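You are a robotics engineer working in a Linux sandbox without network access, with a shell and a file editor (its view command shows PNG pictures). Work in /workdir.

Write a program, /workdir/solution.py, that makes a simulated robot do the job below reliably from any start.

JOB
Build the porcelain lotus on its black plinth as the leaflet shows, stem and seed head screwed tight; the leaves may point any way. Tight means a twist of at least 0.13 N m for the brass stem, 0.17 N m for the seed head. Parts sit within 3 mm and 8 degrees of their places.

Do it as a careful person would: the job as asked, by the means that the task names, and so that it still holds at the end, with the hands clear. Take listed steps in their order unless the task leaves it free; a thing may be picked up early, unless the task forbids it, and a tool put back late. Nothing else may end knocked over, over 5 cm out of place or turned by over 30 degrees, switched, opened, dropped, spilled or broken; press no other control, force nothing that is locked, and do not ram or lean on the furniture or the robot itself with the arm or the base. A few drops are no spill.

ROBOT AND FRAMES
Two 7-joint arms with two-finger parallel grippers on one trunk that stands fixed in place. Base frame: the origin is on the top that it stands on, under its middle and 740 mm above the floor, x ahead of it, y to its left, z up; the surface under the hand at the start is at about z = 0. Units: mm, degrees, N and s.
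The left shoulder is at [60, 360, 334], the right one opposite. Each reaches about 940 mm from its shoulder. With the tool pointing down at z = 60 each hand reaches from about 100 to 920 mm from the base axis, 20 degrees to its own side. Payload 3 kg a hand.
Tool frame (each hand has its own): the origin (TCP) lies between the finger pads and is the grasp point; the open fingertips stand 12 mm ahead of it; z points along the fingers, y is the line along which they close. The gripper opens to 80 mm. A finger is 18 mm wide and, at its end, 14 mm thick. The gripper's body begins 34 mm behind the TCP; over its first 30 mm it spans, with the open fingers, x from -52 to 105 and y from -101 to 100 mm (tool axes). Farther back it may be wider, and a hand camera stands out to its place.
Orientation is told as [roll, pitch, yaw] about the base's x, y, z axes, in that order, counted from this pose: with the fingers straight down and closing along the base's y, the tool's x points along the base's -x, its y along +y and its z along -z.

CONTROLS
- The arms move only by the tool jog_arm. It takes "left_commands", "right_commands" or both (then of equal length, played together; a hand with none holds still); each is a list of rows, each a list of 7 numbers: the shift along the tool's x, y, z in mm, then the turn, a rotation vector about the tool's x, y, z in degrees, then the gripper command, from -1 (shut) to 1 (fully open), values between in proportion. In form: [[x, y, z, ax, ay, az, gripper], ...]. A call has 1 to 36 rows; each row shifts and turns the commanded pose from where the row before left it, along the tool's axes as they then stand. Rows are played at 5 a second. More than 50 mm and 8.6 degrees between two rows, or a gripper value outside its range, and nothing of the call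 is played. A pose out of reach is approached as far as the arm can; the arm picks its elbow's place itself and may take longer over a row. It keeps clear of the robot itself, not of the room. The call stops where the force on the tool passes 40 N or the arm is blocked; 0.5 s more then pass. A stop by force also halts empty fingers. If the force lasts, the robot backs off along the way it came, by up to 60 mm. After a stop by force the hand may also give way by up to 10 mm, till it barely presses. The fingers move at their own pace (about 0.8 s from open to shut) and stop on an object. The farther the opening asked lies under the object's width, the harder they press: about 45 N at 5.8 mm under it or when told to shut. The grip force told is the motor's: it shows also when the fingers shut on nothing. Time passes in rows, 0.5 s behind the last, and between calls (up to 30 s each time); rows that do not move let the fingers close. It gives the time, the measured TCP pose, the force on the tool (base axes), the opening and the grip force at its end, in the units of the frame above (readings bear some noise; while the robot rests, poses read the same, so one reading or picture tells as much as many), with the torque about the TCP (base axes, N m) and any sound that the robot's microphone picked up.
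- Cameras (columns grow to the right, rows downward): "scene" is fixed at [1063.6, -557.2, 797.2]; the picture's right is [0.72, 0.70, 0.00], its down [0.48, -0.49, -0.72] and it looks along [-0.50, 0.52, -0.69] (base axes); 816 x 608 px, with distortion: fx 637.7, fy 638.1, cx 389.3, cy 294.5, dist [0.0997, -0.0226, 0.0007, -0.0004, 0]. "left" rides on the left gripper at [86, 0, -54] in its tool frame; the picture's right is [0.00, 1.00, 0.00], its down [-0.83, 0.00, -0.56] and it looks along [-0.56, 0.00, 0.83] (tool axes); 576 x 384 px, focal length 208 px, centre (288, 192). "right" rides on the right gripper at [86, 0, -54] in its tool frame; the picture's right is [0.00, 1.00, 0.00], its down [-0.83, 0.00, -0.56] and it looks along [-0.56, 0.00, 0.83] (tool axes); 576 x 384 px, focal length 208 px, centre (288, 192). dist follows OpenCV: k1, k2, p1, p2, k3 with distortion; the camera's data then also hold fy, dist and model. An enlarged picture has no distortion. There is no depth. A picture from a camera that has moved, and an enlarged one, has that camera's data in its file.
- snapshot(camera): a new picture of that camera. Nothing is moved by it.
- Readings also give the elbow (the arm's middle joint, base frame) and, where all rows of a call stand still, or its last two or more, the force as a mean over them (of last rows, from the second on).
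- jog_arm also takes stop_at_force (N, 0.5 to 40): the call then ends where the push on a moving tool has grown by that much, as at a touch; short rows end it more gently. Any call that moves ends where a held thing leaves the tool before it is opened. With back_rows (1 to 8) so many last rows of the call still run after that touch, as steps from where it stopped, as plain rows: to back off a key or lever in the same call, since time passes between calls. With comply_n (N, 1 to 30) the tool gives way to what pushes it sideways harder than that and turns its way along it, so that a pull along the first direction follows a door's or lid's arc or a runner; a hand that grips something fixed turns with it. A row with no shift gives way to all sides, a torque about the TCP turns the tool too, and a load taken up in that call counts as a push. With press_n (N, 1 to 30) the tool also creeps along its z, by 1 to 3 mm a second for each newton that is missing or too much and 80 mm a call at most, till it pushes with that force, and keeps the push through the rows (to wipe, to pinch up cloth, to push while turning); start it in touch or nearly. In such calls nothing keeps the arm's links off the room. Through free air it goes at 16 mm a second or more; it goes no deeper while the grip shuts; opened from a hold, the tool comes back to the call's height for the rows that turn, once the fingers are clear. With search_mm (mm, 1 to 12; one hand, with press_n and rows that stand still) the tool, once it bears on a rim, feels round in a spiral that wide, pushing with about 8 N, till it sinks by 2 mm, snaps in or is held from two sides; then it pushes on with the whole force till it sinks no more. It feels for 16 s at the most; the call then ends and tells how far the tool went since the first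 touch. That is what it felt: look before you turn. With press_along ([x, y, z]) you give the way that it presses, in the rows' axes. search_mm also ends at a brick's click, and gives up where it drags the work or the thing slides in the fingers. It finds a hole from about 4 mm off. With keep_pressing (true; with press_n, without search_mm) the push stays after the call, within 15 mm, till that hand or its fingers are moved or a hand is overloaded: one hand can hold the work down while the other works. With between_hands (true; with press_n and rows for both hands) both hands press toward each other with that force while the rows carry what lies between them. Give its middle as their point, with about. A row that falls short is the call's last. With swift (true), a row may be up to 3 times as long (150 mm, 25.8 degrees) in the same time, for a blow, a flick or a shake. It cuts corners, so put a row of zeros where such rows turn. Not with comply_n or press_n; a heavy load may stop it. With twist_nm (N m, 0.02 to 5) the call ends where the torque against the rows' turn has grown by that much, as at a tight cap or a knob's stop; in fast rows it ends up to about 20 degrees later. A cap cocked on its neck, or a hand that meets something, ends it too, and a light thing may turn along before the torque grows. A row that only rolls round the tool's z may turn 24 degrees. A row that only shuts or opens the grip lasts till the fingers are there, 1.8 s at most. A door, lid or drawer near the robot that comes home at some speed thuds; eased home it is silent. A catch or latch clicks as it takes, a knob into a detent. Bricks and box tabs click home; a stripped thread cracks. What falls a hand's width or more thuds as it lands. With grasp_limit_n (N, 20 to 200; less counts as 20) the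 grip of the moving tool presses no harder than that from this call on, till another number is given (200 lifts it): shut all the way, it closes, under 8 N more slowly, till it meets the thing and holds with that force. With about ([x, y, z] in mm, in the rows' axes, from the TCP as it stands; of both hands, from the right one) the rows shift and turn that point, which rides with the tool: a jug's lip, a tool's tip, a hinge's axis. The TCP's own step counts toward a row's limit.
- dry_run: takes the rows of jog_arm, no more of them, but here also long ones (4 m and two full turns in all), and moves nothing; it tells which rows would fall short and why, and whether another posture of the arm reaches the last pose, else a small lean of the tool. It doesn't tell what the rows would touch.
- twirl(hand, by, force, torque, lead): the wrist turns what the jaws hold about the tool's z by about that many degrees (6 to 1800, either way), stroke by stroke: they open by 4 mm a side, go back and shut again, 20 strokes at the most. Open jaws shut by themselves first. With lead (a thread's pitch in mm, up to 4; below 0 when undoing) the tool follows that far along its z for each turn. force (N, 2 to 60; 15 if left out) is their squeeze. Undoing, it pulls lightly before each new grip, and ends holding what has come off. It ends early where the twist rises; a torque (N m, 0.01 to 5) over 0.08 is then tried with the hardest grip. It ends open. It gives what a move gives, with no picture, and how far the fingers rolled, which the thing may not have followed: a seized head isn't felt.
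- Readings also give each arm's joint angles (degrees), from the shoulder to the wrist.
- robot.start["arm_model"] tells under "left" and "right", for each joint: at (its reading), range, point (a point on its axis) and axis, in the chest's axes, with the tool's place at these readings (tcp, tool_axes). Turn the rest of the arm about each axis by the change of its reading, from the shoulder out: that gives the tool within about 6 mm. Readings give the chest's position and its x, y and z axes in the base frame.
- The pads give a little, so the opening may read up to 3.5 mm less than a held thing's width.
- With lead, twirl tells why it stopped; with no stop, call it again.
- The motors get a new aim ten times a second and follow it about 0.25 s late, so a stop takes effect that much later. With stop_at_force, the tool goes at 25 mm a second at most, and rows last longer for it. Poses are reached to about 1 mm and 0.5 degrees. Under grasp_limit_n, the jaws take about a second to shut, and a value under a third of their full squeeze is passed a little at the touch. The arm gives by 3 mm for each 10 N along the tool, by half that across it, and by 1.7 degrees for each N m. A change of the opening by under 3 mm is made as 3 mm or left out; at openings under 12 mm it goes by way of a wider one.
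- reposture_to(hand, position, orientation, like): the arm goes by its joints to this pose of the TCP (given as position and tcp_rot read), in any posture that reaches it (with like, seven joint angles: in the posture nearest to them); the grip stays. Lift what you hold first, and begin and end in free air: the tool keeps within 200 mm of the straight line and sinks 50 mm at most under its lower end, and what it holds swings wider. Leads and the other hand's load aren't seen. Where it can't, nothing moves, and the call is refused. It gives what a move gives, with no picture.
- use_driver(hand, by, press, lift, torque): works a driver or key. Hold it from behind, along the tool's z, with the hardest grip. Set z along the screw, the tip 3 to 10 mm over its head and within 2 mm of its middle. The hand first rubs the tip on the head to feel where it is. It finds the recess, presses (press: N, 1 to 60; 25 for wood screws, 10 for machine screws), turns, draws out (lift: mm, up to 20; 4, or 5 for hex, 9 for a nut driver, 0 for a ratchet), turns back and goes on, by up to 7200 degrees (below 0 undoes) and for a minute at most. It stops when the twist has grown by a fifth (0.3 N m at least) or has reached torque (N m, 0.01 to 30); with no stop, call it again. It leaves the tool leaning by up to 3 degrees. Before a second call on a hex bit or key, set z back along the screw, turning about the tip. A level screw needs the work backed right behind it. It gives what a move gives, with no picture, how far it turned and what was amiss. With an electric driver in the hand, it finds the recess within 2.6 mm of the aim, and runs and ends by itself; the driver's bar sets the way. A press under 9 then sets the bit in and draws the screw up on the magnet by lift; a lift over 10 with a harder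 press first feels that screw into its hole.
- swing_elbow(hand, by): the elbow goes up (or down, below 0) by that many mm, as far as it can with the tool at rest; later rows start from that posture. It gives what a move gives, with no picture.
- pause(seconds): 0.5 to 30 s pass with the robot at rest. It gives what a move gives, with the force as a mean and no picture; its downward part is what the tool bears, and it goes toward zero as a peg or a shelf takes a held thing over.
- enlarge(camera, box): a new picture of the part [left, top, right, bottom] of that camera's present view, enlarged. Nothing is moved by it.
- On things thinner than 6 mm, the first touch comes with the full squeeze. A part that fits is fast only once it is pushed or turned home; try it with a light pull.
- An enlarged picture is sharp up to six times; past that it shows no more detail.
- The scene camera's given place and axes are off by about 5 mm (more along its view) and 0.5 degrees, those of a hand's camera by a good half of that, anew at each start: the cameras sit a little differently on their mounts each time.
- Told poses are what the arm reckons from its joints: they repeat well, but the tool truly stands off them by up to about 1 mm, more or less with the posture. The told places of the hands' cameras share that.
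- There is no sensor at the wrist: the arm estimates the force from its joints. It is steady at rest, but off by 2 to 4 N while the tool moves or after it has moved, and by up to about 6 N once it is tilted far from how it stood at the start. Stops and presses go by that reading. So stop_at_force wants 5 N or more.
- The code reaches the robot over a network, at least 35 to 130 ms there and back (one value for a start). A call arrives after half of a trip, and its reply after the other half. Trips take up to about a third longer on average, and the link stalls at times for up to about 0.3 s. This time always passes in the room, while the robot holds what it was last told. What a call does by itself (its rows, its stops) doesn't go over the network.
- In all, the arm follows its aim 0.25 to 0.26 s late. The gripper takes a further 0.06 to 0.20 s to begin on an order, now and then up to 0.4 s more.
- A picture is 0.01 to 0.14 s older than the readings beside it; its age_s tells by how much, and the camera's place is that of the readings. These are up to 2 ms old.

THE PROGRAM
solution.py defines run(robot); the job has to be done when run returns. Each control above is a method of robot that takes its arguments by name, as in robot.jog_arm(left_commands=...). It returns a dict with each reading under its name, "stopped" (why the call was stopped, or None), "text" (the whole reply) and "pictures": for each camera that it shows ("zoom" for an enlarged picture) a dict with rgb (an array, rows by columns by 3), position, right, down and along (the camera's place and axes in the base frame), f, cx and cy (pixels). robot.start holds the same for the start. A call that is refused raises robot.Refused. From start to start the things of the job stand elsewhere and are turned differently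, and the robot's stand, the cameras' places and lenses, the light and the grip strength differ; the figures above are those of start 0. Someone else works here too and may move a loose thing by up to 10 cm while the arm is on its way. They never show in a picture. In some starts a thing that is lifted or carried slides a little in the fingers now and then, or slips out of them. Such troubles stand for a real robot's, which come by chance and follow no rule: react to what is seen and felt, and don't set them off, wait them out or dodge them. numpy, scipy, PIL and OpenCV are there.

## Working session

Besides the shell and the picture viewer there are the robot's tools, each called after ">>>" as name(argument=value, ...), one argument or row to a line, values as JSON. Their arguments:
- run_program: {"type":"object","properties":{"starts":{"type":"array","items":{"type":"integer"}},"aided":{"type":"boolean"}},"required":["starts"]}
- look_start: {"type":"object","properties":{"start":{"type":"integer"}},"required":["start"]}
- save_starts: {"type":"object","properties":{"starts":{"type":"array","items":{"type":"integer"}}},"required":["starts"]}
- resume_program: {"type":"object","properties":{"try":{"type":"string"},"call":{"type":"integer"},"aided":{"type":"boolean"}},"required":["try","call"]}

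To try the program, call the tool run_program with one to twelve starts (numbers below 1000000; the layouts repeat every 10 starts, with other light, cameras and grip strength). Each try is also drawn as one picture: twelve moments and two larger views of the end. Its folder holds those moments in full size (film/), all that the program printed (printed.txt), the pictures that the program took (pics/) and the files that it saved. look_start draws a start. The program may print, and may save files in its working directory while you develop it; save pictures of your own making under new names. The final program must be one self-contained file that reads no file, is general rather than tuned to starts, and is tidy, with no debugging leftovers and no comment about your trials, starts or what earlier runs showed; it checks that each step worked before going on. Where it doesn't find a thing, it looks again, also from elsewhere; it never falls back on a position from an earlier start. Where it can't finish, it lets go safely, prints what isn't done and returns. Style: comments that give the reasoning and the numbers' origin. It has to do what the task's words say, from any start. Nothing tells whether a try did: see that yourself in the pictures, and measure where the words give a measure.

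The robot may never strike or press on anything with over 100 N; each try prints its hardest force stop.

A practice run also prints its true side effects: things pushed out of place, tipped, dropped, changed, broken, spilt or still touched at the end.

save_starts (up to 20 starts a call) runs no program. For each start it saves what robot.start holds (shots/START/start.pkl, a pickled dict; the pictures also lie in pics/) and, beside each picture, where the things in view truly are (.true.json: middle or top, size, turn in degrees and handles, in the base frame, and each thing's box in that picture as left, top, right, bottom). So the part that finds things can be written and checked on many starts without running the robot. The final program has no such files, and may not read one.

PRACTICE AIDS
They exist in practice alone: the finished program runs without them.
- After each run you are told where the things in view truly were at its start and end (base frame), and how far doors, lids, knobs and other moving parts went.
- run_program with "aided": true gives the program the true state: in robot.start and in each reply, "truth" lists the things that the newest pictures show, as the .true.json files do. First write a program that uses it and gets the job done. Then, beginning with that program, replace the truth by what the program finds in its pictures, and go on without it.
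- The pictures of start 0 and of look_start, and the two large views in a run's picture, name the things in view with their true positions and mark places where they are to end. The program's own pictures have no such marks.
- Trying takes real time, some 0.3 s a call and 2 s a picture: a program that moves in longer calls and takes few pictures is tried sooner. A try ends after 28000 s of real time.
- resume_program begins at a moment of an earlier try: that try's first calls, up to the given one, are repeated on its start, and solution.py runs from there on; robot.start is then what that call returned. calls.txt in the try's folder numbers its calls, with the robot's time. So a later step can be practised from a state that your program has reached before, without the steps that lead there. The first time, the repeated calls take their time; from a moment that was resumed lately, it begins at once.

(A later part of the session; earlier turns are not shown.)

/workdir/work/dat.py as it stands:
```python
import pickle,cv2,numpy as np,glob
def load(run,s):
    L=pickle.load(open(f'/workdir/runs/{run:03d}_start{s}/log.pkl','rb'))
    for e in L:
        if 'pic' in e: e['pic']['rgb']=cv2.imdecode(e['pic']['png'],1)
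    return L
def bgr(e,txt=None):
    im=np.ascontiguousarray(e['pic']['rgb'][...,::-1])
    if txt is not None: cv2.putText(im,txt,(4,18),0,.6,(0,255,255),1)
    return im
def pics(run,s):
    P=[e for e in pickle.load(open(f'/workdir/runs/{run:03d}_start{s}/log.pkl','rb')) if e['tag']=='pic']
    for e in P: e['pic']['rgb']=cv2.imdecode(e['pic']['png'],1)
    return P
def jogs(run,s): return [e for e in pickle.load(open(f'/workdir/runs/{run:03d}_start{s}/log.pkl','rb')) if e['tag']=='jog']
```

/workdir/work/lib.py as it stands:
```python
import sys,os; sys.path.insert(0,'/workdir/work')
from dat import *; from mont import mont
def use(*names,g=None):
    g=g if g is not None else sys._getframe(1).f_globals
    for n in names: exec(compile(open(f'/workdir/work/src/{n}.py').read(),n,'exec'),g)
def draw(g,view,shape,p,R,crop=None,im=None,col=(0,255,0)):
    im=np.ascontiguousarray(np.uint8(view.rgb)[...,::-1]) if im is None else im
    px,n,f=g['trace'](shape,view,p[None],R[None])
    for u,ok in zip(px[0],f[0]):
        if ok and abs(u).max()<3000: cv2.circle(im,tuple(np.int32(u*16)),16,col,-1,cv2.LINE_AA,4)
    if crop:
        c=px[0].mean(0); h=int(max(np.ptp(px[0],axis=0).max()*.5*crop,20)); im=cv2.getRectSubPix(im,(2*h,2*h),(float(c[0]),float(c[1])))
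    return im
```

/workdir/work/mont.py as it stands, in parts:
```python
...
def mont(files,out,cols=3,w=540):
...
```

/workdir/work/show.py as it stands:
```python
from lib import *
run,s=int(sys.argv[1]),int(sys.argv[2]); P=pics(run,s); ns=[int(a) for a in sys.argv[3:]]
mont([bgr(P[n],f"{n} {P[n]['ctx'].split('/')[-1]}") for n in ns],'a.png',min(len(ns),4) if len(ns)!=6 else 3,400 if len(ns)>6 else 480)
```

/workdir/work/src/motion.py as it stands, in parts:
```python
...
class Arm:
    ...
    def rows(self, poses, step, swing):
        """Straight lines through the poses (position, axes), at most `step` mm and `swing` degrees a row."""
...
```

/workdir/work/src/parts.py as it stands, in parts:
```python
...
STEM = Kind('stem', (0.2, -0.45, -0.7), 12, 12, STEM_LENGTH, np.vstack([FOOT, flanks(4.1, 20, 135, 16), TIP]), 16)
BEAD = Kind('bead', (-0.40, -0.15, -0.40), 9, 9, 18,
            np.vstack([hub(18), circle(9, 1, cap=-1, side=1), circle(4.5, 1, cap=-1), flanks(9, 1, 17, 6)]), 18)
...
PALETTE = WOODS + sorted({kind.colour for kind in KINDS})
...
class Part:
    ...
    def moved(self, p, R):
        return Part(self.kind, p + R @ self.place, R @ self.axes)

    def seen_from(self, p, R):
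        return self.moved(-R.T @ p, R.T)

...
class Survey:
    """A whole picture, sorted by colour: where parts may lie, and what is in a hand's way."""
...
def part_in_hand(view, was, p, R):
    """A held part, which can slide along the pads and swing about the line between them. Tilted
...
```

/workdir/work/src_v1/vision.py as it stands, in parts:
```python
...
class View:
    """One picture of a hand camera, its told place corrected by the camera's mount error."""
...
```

View /workdir/runs/018_start43/film.png

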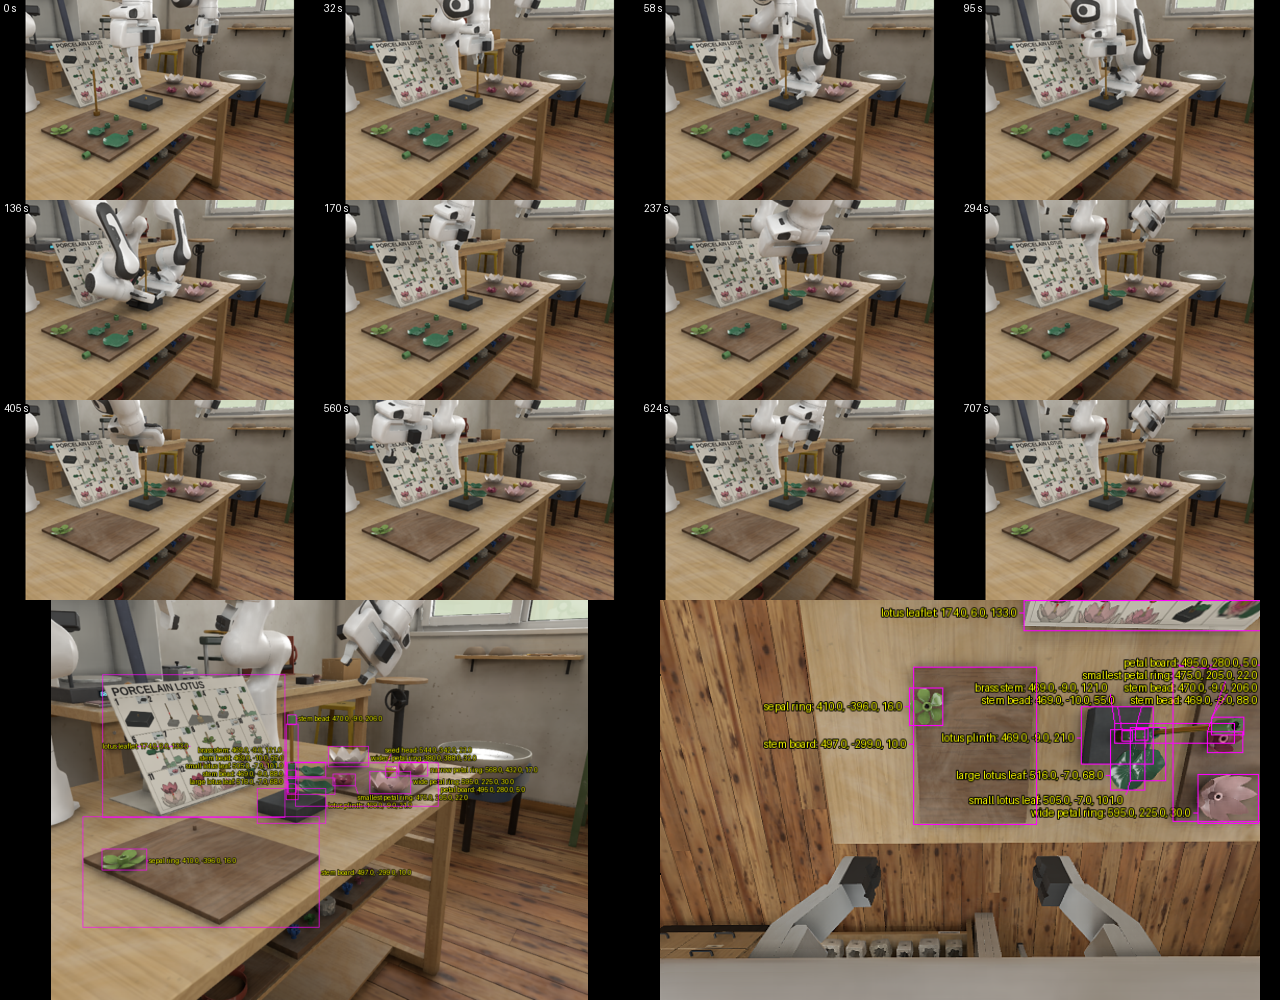

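```bash
cd /workdir; cut -c1-230 runs/018_start43/log.txt | sed -n 191,240p | grep -v "look_in_hand"; cat > work/jl.py <<'E'
import sys; from dat import *
np.set_printoptions(suppress=True, precision=1, linewidth=200)
run,s,t0,t1=int(sys.argv[1]),int(sys.argv[2]),float(sys.argv[3]),float(sys.argv[4])
for e in jogs(run,s):
    if t0<=e['clock']<=t1:
        h=e['hand'];r=e['r']; rows=np.array(e['rows'])
        print(f"{e['clock']:6.1f}",e['ctx'][:10],h[0],len(rows),rows[:,:6].sum(0),round((rows[-1,6]+1)*40,1),e['opts'] or '', '->',r[h+'_position'],r[h+'_tcp_rot'],'F',r[h+'_force'],r[h+'_width'],(r['stopped'] or '')[-30:])
E
cd work; python3 jl.py 18 40 29 40
```

```text
[ 408.0]     held bead [-9.2   0.01  2.29] ax [57.27  0.36  0.45] yaw -179.1 w 16.7
[ 411.5]    jog thread right stopped in row 1 (right hand): the force on the tool changed [] [] [470.8, -11.3, 219.9] [1.0, 1.4, -2.4] 16.7
[ 414.5]     held bead [-8.91  0.03  2.13] ax [57.27  0.24  0.29] yaw -179.2 w 16.7
[ 415.4]   #102 post [469.51  -8.12   0.  ] plinth [469.64  -8.27   0.  ]
[ 417.5]     held bead [-9.2   0.02  2.29] ax [57.27  0.29  0.48] yaw -179.0 w 16.7
[ 421.0]    jog thread right stopped in row 1 (right hand): the force on the tool changed [] [] [470.5, -9.5, 220.1] [0.5, 1.6, 1.9] 16.7
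[ 424.0]     held bead [-8.66 -0.    1.99] ax [57.25  0.43  1.32] yaw -178.7 w 16.7
[ 425.1]   #105 post [469.4   -8.26   0.  ] plinth [469.51  -8.12   0.  ]
[ 427.9]     held bead [-8.83 -0.05  2.06] ax [57.24  0.56  1.49] yaw -178.5 w 16.7
[ 432.3]    jog thread right stopped in row 1 (right hand): the force on the tool changed [] [] [469.8, -8.8, 220.0] [1.3, 1.2, 0.4] 16.7
[ 435.2]     held bead [-8.66  0.01  1.99] ax [57.24  0.35  1.44] yaw -178.5 w 16.7
[ 436.1]   #108 post [469.38  -8.14   0.  ] plinth [469.4   -8.26   0.  ]
[ 438.2]     held bead [-8.86 -0.03  2.09] ax [57.24  0.45  1.57] yaw -178.3 w 16.7
[ 441.7]    jog thread right stopped in row 1 (right hand): the force on the tool changed [] [] [470.0, -11.0, 219.7] [-0.8, 2.7, 0.8] 16.7
[ 444.8]     held bead [-8.68  0.02  1.99] ax [57.24  0.3   1.53] yaw -178.4 w 16.7
[ 445.7]   #111 post [469.37  -8.49   0.  ] plinth [469.38  -8.14   0.  ]
[ 447.8]     held bead [-8.78 -0.    2.04] ax [57.24  0.35  1.61] yaw -178.3 w 16.7
[ 451.4]    jog thread right stopped in row 1 (right hand): the force on the tool changed [] [] [470.1, -11.3, 219.5] [1.1, 1.2, 0.3] 16.7
[ 454.4]     held bead [-8.72  0.02  2.02] ax [57.24  0.26  1.54] yaw -178.3 w 16.7
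[ 455.3]   #114 post [469.47  -8.29   0.  ] plinth [469.37  -8.49   0.  ]
  29.1 pick_up r 3 [ 13.6 -64.6  18.7  -0.3 -20.    0.3] 30.0  -> [401.0, -234.7, 254.7] [0.3, -0.2, -0.2] F [0.0, 0.8, 0.9] 30.4 
  29.9 pick_up r 1 [ 0.2 -0.3 29.7  0.3  0.2 -0.2] 30.0  -> [400.9, -236.0, 224.2] [0.2, -0.1, -0.2] F [-0.4, -0.8, 1.5] 30.4 
  30.8 pick_up r 1 [-1.1  0.  24.2  0.2  0.1 -0.1] 30.0  -> [402.3, -235.7, 200.2] [-0.2, 0.3, -0.2] F [-0.1, -0.2, 0.7] 30.4 
  32.6 pick_up r 1 [ 0.3 -0.2 32.2 -0.2 -0.3 -0.2] 30.0 {'stop_at_force': 10} -> [401.8, -236.3, 168.2] [0.2, -0.1, 0.3] F [-0.6, 0.9, 1.5] 30.4 
  33.4 pick_up r 1 [-0.   0.3  3.2  0.2  0.1  0.3] 30.0  -> [402.1, -236.4, 164.6] [-0.2, 0.2, -0.2] F [-0.9, -0.4, 2.0] 30.4 
  34.1 pick_up r 1 [ 0.3  0.4 -0.4 -0.2 -0.2 -0.2] 30.0  -> [401.2, -235.4, 165.7] [0.2, -0.2, 0.3] F [-1.6, 0.4, 1.2] 30.4 
  34.9 pick_up r 1 [-0.6 -0.6  0.7  0.2  0.2  0.3] 30.0  -> [401.9, -236.2, 164.8] [-0.2, 0.2, -0.2] F [-0.9, -0.7, 1.3] 30.4 
  36.1 pick_up r 1 [0. 0. 0. 0. 0. 0.] 0.0 {'grasp_limit_n': 200} -> [401.9, -236.1, 164.9] [-0.2, 0.2, -0.2] F [-1.0, -0.7, 1.4] 8.2 
  37.2 pick_up r 3 [  0.1  -0.1 -20.   -0.    0.    0. ] 0.0  -> [402.4, -235.6, 184.8] [-0.2, 0.2, -0.2] F [0.3, -1.2, -0.1] 8.2 
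  38.3 pick_up r 2 [  0.2  -0.2 -70.2  -0.    0.    0. ] 0.0  -> [401.9, -235.9, 255.1] [-0.1, -0.1, -0.2] F [-0.7, -0.1, 0.8] 0.0 d pose is now the measured one
```

```bash
cd /workdir/work; python3 jl.py 18 43 388 394;  python3 jl.py 18 43 456 490 | cut -c1-200; cut -c1-230 ../runs/018_start43/log.txt | sed -n 240,262p | grep -v "look_in_hand"; python3 show.py 18 43 94 75 91 57 38 66
```

```text
 388.0 approach r 1 [-15.5  -0.3  15.2  -0.1   0.4   0.3] 0.0  -> [490.0, -66.4, 232.9] [-0.2, 40.0, -72.4] F [-0.6, 0.7, 1.7] 16.7 
 390.1 approach r 7 [26.8 -2.  50.5  0.3 50.  -0. ] 0.0  -> [471.4, -10.9, 232.2] [-179.8, 89.6, 107.9] F [0.7, 2.0, -0.4] 16.7 
 391.0 thread r 1 [-9.  -1.1  0.4  0.2 -0.3 -0.3] 0.0  -> [469.4, -10.8, 223.0] [43.9, 89.9, -27.9] F [2.1, 2.2, -0.5] 16.7 
 391.8 thread r 1 [ 0.3  0.9  0.1 -0.4  0.3 -0.3] 0.0  -> [470.4, -10.2, 222.8] [88.5, 89.4, 16.2] F [1.7, 1.9, 0.0] 16.7 
 392.5 thread r 1 [ 0.5 -0.2 -0.2  0.1  0.2  0.2] 0.0  -> [470.1, -10.2, 223.6] [137.9, 89.4, 65.6] F [1.4, 1.6, -0.4] 16.7 
 393.7 thread r 2 [-57.2  -0.3  -0.7   0.1  -0.2   0. ] 0.0 {'stop_at_force': 10} -> [470.2, -10.1, 220.8] [142.0, 89.1, 69.8] F [1.3, 1.9, 1.1] 16.7 , as far along as the tool got
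 458.1 approach r 7 [27.2  0.4 51.3 -0.9 51.3  0. ] 0.0  -> [469.8, -9.9, 231.6] [165.0, 88.7, 91.6] F [0.9, 1.1, -0.5] 16.7 
 459.8 thread r 1 [-8.8  0.  -2.1  0.3  0.4 -0.1] 0.0  -> [469.9, -11.9, 222.6] [173.9, 88.3, 100.5] F [0.6, 2.4, 1.2] 16.7 
 460.5 thread r 1 [ 0.2  0.9  0.   0.1 -0.1 -0.3] 0.0  -> [471.7, -12.2, 223.6] [160.7, 88.1, 87.8] F [0.0, 2.6, -0.6] 16.7 
 461.3 thread r 1 [-0.8 -0.8  0.8 -0.4 -0.2  0.1] 0.0  -> [470.8, -11.6, 222.5] [150.0, 88.4, 76.5] F [0.0, 2.0, -0.7] 16.7 
 463.0 thread r 2 [-54.1  -0.8  -1.4   0.2   0.2   0.3] 0.0 {'stop_at_force': 10} -> [471.0, -11.2, 206.2] [166.1, 88.7, 92.6] F [1.0, 0.7, 1.3] 16.7 , as far along as the tool got
 463.9 let_go r 1 [0. 0. 0. 0. 0. 0.] 24.7  -> [471.0, -11.1, 206.0] [175.1, 88.3, 101.6] F [1.0, 1.8, -0.1] 24.7 
 464.9 let_go r 2 [  0.   0. -40.   0.   0.  -0.] 24.7  -> [481.4, -50.4, 204.7] [175.0, 88.3, 101.5] F [1.6, 2.6, 1.3] 24.7 
 465.9 let_go r 2 [50.3  0.1  1.5 -0.  -0.  -0. ] 24.7  -> [482.4, -49.9, 254.8] [174.9, 88.4, 101.4] F [0.2, 2.4, -0.7] 24.7 
 469.3 side_view r 14 [   4.8  -70.1 -136.6   36.3  -52.8  -61.1] 80.0  -> [511.7, -198.5, 301.4] [31.4, 16.9, 10.4] F [-1.5, 2.2, 0.8] 80.2 
 470.8 inspect r 4 [  -2.4  -96.2 -132.5   28.     2.2   10.8] 80.0  -> [559.5, -330.7, 388.9] [0.1, 22.0, 0.0] F [-0.1, 1.2, -0.1] 80.2 
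 472.2 side_view l 4 [   3.8 -127.3  123.1   27.7   -1.9   10.6] 80.0  -> [512.4, 182.3, 299.5] [-31.5, 17.5, -10.2] F [0.9, 0.2, 0.9] 80.2 
 473.8 find l 4 [   0.6  111.1 -136.9  -28.     1.7  -10.5] 80.0  -> [559.1, 330.0, 386.9] [-0.4, 21.6, -0.1] F [-0.2, 0.0, -0.4] 80.2 
 475.8 find r 5 [ 97.9  31.7 165.2   0.1  -2.2   0.1] 80.0  -> [409.0, -299.0, 269.9] [0.0, 19.9, -0.1] F [0.5, 0.0, 1.2] 80.2 
 477.3 find r 4 [   0.7 -139.4   -0.3    0.1    0.1   -0.1] 80.0  -> [408.1, -438.6, 270.7] [0.2, 20.0, -0.1] F [0.8, 1.2, 0.2] 80.2 
 479.1 find r 5 [ -99.6  108.5 -163.5    0.2    2.    -0.1] 80.0  -> [559.0, -328.6, 387.9] [-0.6, 21.9, 0.0] F [0.3, 0.6, 0.2] 80.2 
 480.3 find r 3 [83.9 -0.8 96.6 -0.6 12.1 -0.1] 80.0  -> [440.7, -330.7, 337.4] [0.1, 34.0, 0.0] F [0.9, 0.4, 0.1] 80.2 
 481.7 find l 3 [84.4  0.5 97.  -0.2 12.2  0. ] 80.0  -> [440.5, 331.0, 335.5] [0.0, 33.8, -0.1] F [0.6, -1.7, 1.1] 80.2 
 483.4 find r 3 [ -77.5   -0.5 -103.1    0.1  -12.    -0. ] 80.0  -> [559.9, -331.3, 388.7] [0.1, 22.1, 0.0] F [-0.7, -0.7, 0.2] 80.2 
 484.8 find l 4 [  8.8 -76.2 114.9   0.1  11.2  -0.1] 80.0  -> [362.0, 255.5, 250.3] [0.2, 45.1, 0.1] F [2.2, -1.2, 0.2] 80.2 
 487.0 find l 4 [  -0.7 -140.8   -0.3    0.2   -0.1    0. ] 80.0  -> [364.0, 114.4, 250.5] [0.1, 45.0, 0.0] F [0.6, -1.2, 0.5] 80.2 
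 489.4 find l 8 [ -81.8  216.1 -221.6    0.1  -23.1   -0. ] 80.0  -> [558.9, 332.7, 385.0] [-0.5, 22.0, 0.0] F [0.2, 0.2, -1.4] 80.2 
[ 458.1]     held bead [-8.9  -0.05  2.13] ax [57.23  0.48  1.62] yaw -177.9 w 16.7
[ 463.0]    jog thread right stopped in row 1 (right hand): the force on the tool changed [] [] [471.0, -11.2, 206.2] [1.0, 0.7, 1.3] 16.7
[ 463.0]   threaded base [470.34  -8.97 197.35] lowest 159.5 tcp [471.  -11.2 206.2] (np.float64(-73.18421320819397), array([ 0.5 , 91.26, -0.  ])) [1.0, 0.7, 1.3]
[ 469.3] ALL inspect lotus_plin:21/89/0 stem_bead:88/91/4 large_lotu:68/3/4 stem_bead:206/72/180 small_lotu:101/4/4 stem_bead:55/62/0 brass_stem:121/180/0
[ 469.3]   #116 fit_plinth 0.67 plinth [470.04  -7.61   0.  ] ax [ 0.   0.  57.3] yaw 88.9 TRUE [469.0, -9.0, 21.0] yaw 89.0 tilt 0
[ 469.3]   #116 inspect 0.20 bead [470.56  -7.61 105.97] ax [ 0.   0.  57.3] yaw 0.0 TRUE [469.0, -9.0, 88.0] yaw 91.0 tilt 4
[ 472.2] ALL inspect lotus_plin:21/89/0 stem_bead:88/91/4 large_lotu:68/3/4 stem_bead:206/72/180 small_lotu:101/4/4 stem_bead:55/62/0 brass_stem:121/180/0
[ 472.2]   #117 fit_plinth 0.64 plinth [469.22  -9.28   0.  ] ax [ 0.   0.  57.3] yaw 89.3 TRUE [469.0, -9.0, 21.0] yaw 89.0 tilt 0
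[ 472.2]   #117 inspect 0.19 bead [469.77  -9.28 103.32] ax [ 0.   0.  57.3] yaw 0.0 TRUE [469.0, -9.0, 88.0] yaw 91.0 tilt 4
[ 473.8]   #120 fit_plinth 0.62 plinth [471.94  -6.69   0.  ] ax [ 0.   0.  57.3] yaw 89.0 TRUE [469.0, -9.0, 21.0] yaw 89.0 tilt 0
[ 477.3]   #122 recognise bead at [ 396.   -368.35   20.  ] 0.00 None TRUE [469.0, -10.0, 55.0] yaw 62.0 tilt 0
[ 481.7]   #125 fit_plinth 0.69 plinth [471.81  -7.98   0.  ] ax [ 0.   0.  57.3] yaw 89.1 TRUE [469.0, -9.0, 21.0] yaw 89.0 tilt 0
[ 487.0]   #127 recognise bead at [252.   184.58  20.  ] 0.00 None TRUE [469.0, -10.0, 55.0] yaw 62.0 tilt 0
[ 492.2]   #129 recognise bead at [ 426.   -370.86   20.  ] 0.00 None TRUE [469.0, -10.0, 55.0] yaw 62.0 tilt 0
[ 494.7]   #131 recognise bead at [ 396.   -366.86   20.  ] 0.00 None TRUE [469.0, -10.0, 55.0] yaw 62.0 tilt 0
[ 499.9]   #133 recognise bead at [246.    84.58  20.  ] 0.00 None TRUE [469.0, -10.0, 55.0] yaw 62.0 tilt 0
[ 506.1]   #136 fit_plinth 0.46 plinth [476.94  -5.75   0.  ] ax [ 0.   0.  57.3] yaw 88.8 TRUE [469.0, -9.0, 21.0] yaw 89.0 tilt 0
[ 511.1]   #138 recognise bead at [ 434.   -397.82   20.  ] 0.00 None TRUE [469.0, -10.0, 55.0] yaw 62.0 tilt 0
[ 513.6]   #140 recognise bead at [ 430.   -367.82   20.  ] 0.00 None TRUE [469.0, -10.0, 55.0] yaw 62.0 tilt 0
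[ 526.2]   #145 fit_plinth 0.62 plinth [469.98  -7.38   0.  ] ax [ 0.   0.  57.3] yaw -1.0 TRUE [469.0, -9.0, 21.0] yaw 89.0 tilt 0
[ 532.3]   #147 recognise bead at [ 408.   -412.77   20.  ] 0.00 None TRUE [469.0, -10.0, 55.0] yaw 62.0 tilt 0
[ 535.1]   #149 recognise bead at [ 396.   -366.77   20.  ] 0.00 None TRUE [469.0, -10.0, 55.0] yaw 62.0 tilt 0
```

View /workdir/work/a.png

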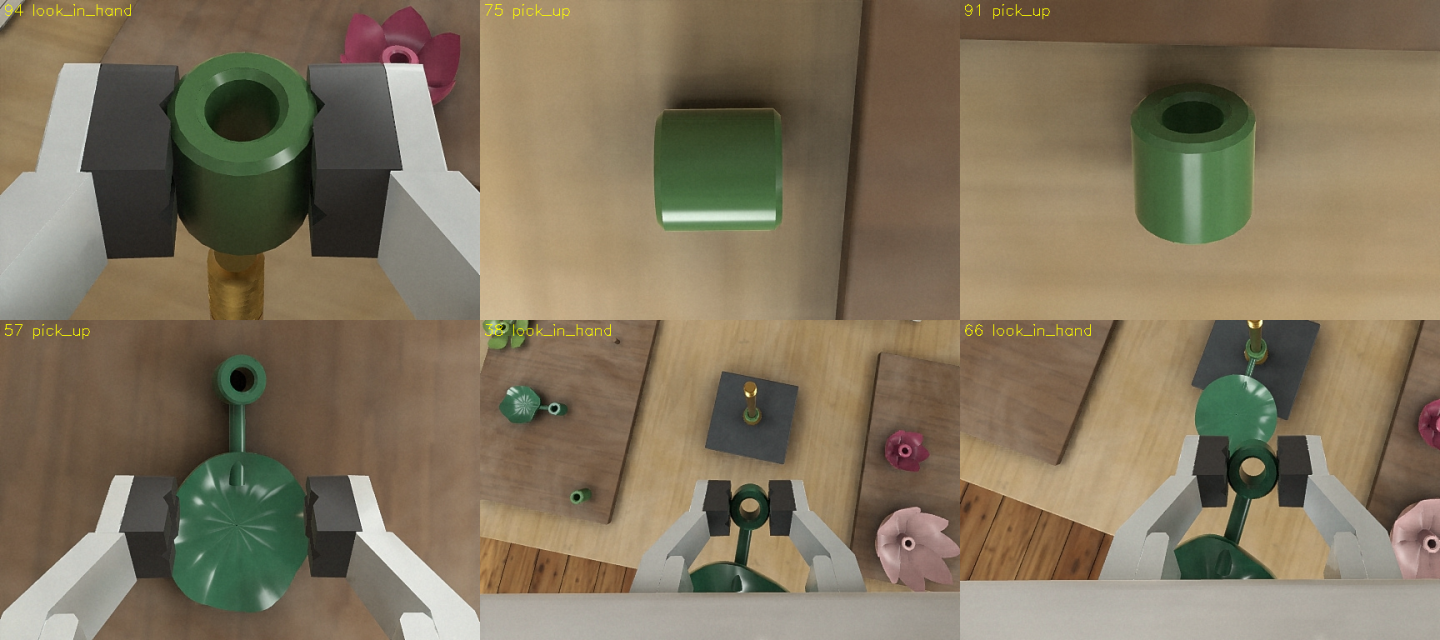

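```bash
cd /workdir/work
cat > t_ly.py <<'E'
from lib import *
use('motion','vision','parts')
P=pics(18,40)
print([(e['n'],e['hand'][0]) for e in P[:75] if e['ctx'].endswith('survey')])
ims=[]
for n in (22,37,69):
    e=P[n]; s=Survey(View(e['pic'],e['mount']))
    im=bgr(e); m=im.copy(); m[s.labels==PALETTE.index(STEM.colour)]=(255,0,255)
    ims+=[im,m]
mont(ims+[bgr(P[20]),bgr(P[73])],'a.png',4,480)
E
python3 t_ly.py; cat t_find.py
```

```text
[(2, 'r'), (3, 'l'), (22, 'r'), (23, 'l'), (37, 'r'), (38, 'l'), (52, 'r'), (53, 'l'), (67, 'r'), (68, 'l'), (69, 'r'), (70, 'l')]
from lib import *
import time
use('motion','vision','parts')
cal=pickle.load(open('cal.pkl','rb'))
NAMES={'plinth':PLINTH,'brass':STEM,'bead':BEAD,'large':LARGE_LEAF,'small lotus':SMALL_LEAF,'sepal':SEPALS,'widest':WIDEST,'wide p':WIDE,'narrow':NARROW,'smallest':SMALLEST,'seed':SEED_HEAD}
OFF={LARGE_LEAF:46.5,SMALL_LEAF:35.5,NARROW:2,SEPALS:3.1}
def kind_of(n): return next((k for s,k in NAMES.items() if s in n),None)
a=np.column_stack([[0,1,0],[-.8271,0,-.5621],[-.5621,0,.8271]])
from collections import defaultdict
E=defaultdict(list); TM=defaultdict(list); ims=[]; CE=[]; WR=defaultdict(list)
for s in range(20,30):
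    L=load(14,s); M={}; TB={}; SV={}
    for h in('left','right'):
        e=next(e for e in L if e['hand']==h and e['tag']=='fingers'); c=e['pic']; R=np.column_stack([c['right'],c['down'],c['along']])@a.T
        t=time.time(); M[h],sc=mount_error(c,c['position']-R@[86.3,0,-54.5],R,80); TM['cal'].append(time.time()-t); CE.append(np.r_[M[h]-cal[s,h][:6],sc])
        e=next(e for e in L if e['hand']==h and e['tag']=='survey'); v=View(e['pic'],M[h]); TB[h]=table_colour(v); t=time.time(); SV[h]=Survey(v); 0 and print(s,h,'leaflet',None if SV[h].leaflet is None else (SV[h].leaflet[:,0].max().round(),SV[h].leaflet[:,1].min().round(),SV[h].leaflet[:,1].max().round()),end=';'); TM['survey'].append(time.time()-t)
        for k in KINDS:
            if k is not PLINTH and (k in (STEM,BEAD,*LEAVES,SEPALS))!=(h=='right'): continue
            T=[np.array(t['centre'])+(17.8*heading(t['yaw']) if k in LEAVES else 0) for t in e['truth'] if kind_of(t['name']) is k]; t=time.time(); sp=SV[h].spots(k); TM['spots'].append(time.time()-t)
            d=[int(min([np.hypot(*(p-q)[:2]) for q in T],default=999)) for _,p in sp]
            if sum(x<22 for x in d[:len(T)])<len(T): print('spots',s,h,k.name,len(T),d)
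            E['extra '+k.name].append(len(sp)-len(T))
    for i,e in enumerate(L):
        if not e['tag'].startswith('A '): continue
        h=e['hand']; k=kind_of(e['tag']); V=[View(x['pic'],M[h]) for x in L[i:i+2]]; c=(V[0].eye+V[1].eye)/2+[50,0,0]
        t=min([t for t in L[i-1]['truth'] if kind_of(t['name']) is k],key=lambda t:np.hypot(*(t['centre']-c)[:2]))
        near=np.array([*t['centre'][:2],20])+[4,-5,0]+(17.8*heading(t['yaw']) if k in LEAVES else 0); t0=time.time(); sc,P=recognise(k,V,near,TB[h]); TM[k.name].append(time.time()-t0)
        if P is None: print('MISS',s,k.name); continue
        err=np.r_[P.at(k.top/2)+heading(t['yaw'])*OFF.get(k,0)-t['centre'],wrap(P.yaw-t['yaw'],k.period) if k.period else 0,P.tilt-t['tilt'],sc]; E[k.name].append(err)
        if abs(err[:3]).max()>2.5 or abs(err[3:5]).max()>3.5 or t['tilt']>80: print(s,k.name,t['tilt'],err.round(2)); ims+=[draw(globals(),v,k.shape,P.place,P.axes,crop=2.4) for v in V]
        for k2 in KINDS:
            if k2 not in (k,PLINTH) and s%3==0:
                n2=P.at(10) if k2 is BEAD else near
                WR[k2.name].append((round(recognise(k2,V,n2,TB[h])[0],2),k.name))
print('cal',np.mean(CE,0).round(2),np.std(CE,0).round(2),np.min(CE,0)[-1])
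for n,v in E.items():
    if n.startswith('extra'): print(n,max(v),end='; ')
print()
for n,v in E.items():
    if not n.startswith('extra'): v=np.array(v); print(f'{n:14s}',len(v),'mean',v.mean(0).round(2),'max',abs(v).max(0)[:5].round(1),'min sc',v[:,5].min().round(2),'wrong',[(float(a),b) for a,b in sorted(WR[n])[-1:]])
print({k:round(max(v),2) for k,v in TM.items()})
if ims: mont(ims[:18],'a.png',6,280)
```

View /workdir/work/a.png

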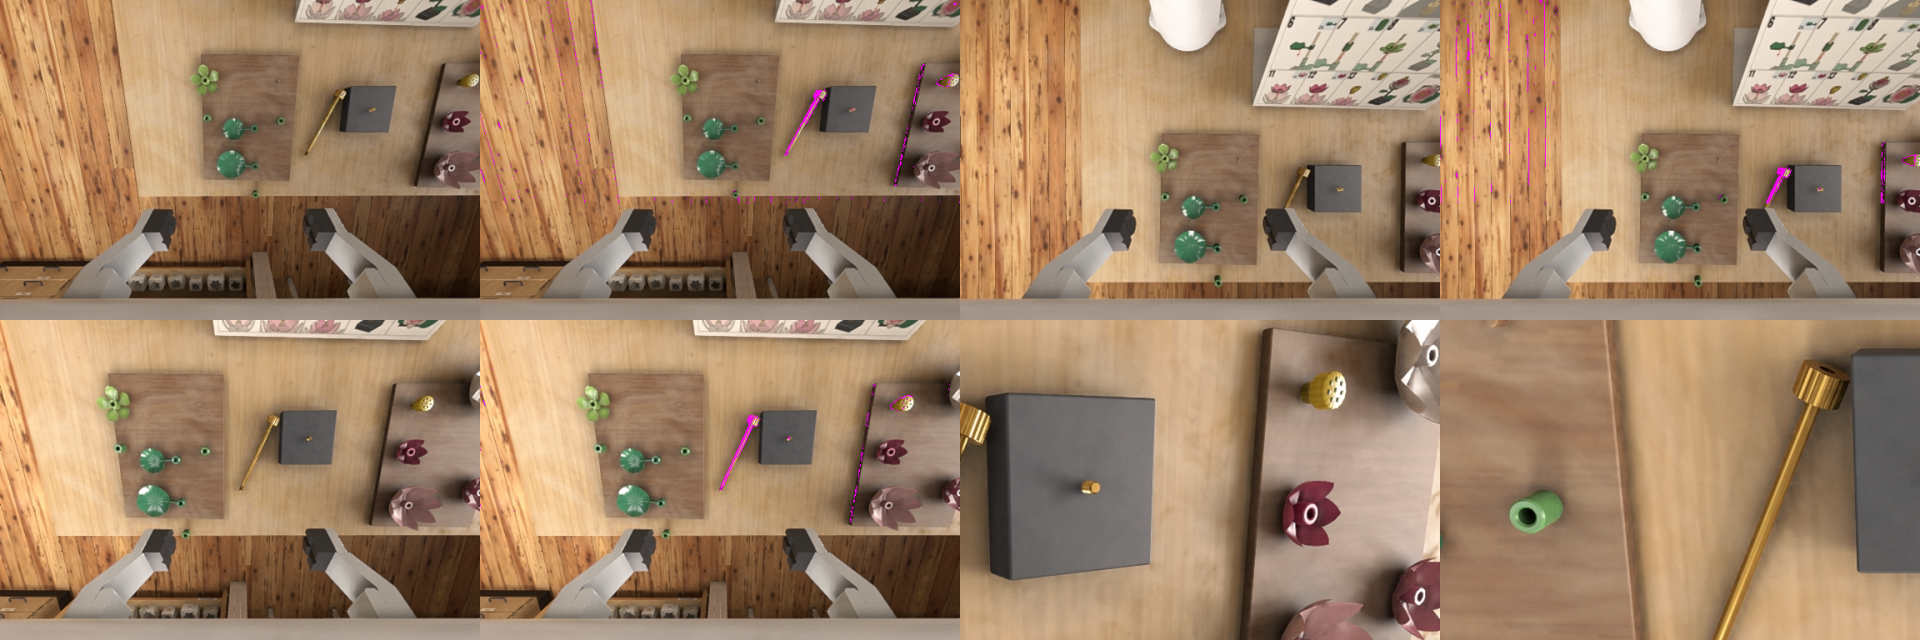

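```bash
cd /workdir; grep -h mount runs/01[5-8]*/log.txt | awk '{$1="";$2="";print}' | sort -u | cut -c1-60; cd work; cat > t_bd.py <<'E'
from lib import *
use('motion','vision','parts')
np.set_printoptions(suppress=True,precision=2)
P=pics(18,43); ims=[]
for n in (30,50,94,97):
    e=P[n]; v=View(e['pic'],e['mount']); was=Part(BEAD,*e['held'][1:]).moved(e['p'],e['R'])
    f=part_in_hand(v,was,e['p'],e['R']); h=f.seen_from(e['p'],e['R']); print(n,h.place,np.degrees(h.axes[:,2]))
    ims.append(draw(globals(),v,BEAD.shape,f.place,f.axes,crop=1.5,col=(0,0,255)))
mont(ims,'a.png',4,420)
E
python3 t_bd.py
```

```text
  jog left stopped in row 2 (left hand): the torque grew by 
  jog left stopped in row 2 (left hand): the torque grew by 
  jog left stopped in row 2 (left hand): the torque grew by 
  jog left stopped in row 2 (left hand): the torque grew by 
  jog left stopped in row 2 (left hand): the torque grew by 
  jog left stopped in row 3 (left hand): the torque grew by 
  jog left stopped in row 3 (left hand): the torque grew by 
  jog left stopped in row 3 (left hand): the torque grew by 
  jog left stopped in row 3 (left hand): the torque grew by 
  jog left stopped in row 4 (left hand): the torque grew by 
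  jog left stopped in row 4 (left hand): the torque grew by 
  jog left stopped in row 4 (left hand): the torque grew by 
  jog screw right stopped in row 2 (right hand): the torque 
  jog screw right stopped in row 2 (right hand): the torque 
  jog screw right stopped in row 2 (right hand): the torque 
  jog screw right stopped in row 2 (right hand): the torque 
  jog screw right stopped in row 2 (right hand): the torque 
  jog screw right stopped in row 4 (right hand): the torque 
  jog screw right stopped in row 6 (right hand): the torque 
  jog screw right stopped in row 6 (right hand): the torque 
  mount left [ 0.74 -0.55 -3.86 -0. 0. -0.2 ]
  mount left [ 0.75 -0.56 -3.87 -0. -0. -0.2 ]
  mount left [ 1.12 -0.42 -6.57 -0. -0. 0.27]
  mount left [ 1.3 0.17 -2.69 0. -0. -0.02]
  mount left [ 1.92 1.34 0.23 -0. 0. -0.25]
  mount left [ 2.26 -0.83 -3.23 0. 0. 0.14]
  mount left [-0.23 -2.57 -4.11 -0. -0. 0.13]
  mount left [-1.03 -0.21 1.38 0. 0. -0.06]
  mount left [-1.03 -0.21 1.38 0. 0. -0.07]
  mount right [ 0.49 -1.62 -5.81 0. -0. -0.14]
  mount right [ 0.5 -1.62 -5.81 0. -0. -0.14]
  mount right [ 0.5 0.41 -4.86 0. 0. 0.16]
  mount right [ 0.6 0.51 -3.5 -0. 0. -0.27]
  mount right [ 0.61 0.51 -3.5 0. 0. -0.26]
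  mount right [ 1.95 1.29 -10.13 -0. 0. 0.21]
  mount right [-0.41 -1.55 0.75 0. 0. 0.37]
  mount right [-2.05 -0.34 -2.71 -0. 0. 0.16]
  mount right [-2.49 2.18 7.89 -0. 0. 0.2 ]
30 [-10.38   0.15  12.42] [ 37.04  -0.2  -43.7 ]
50 [-10.11   0.11  11.62] [ 37.    -0.04 -43.75]
94 [-9.24  0.01  2.3 ] [57.28  0.35  0.19]
97 [-9.27 -0.01  2.32] [57.28  0.42  0.4 ]
```

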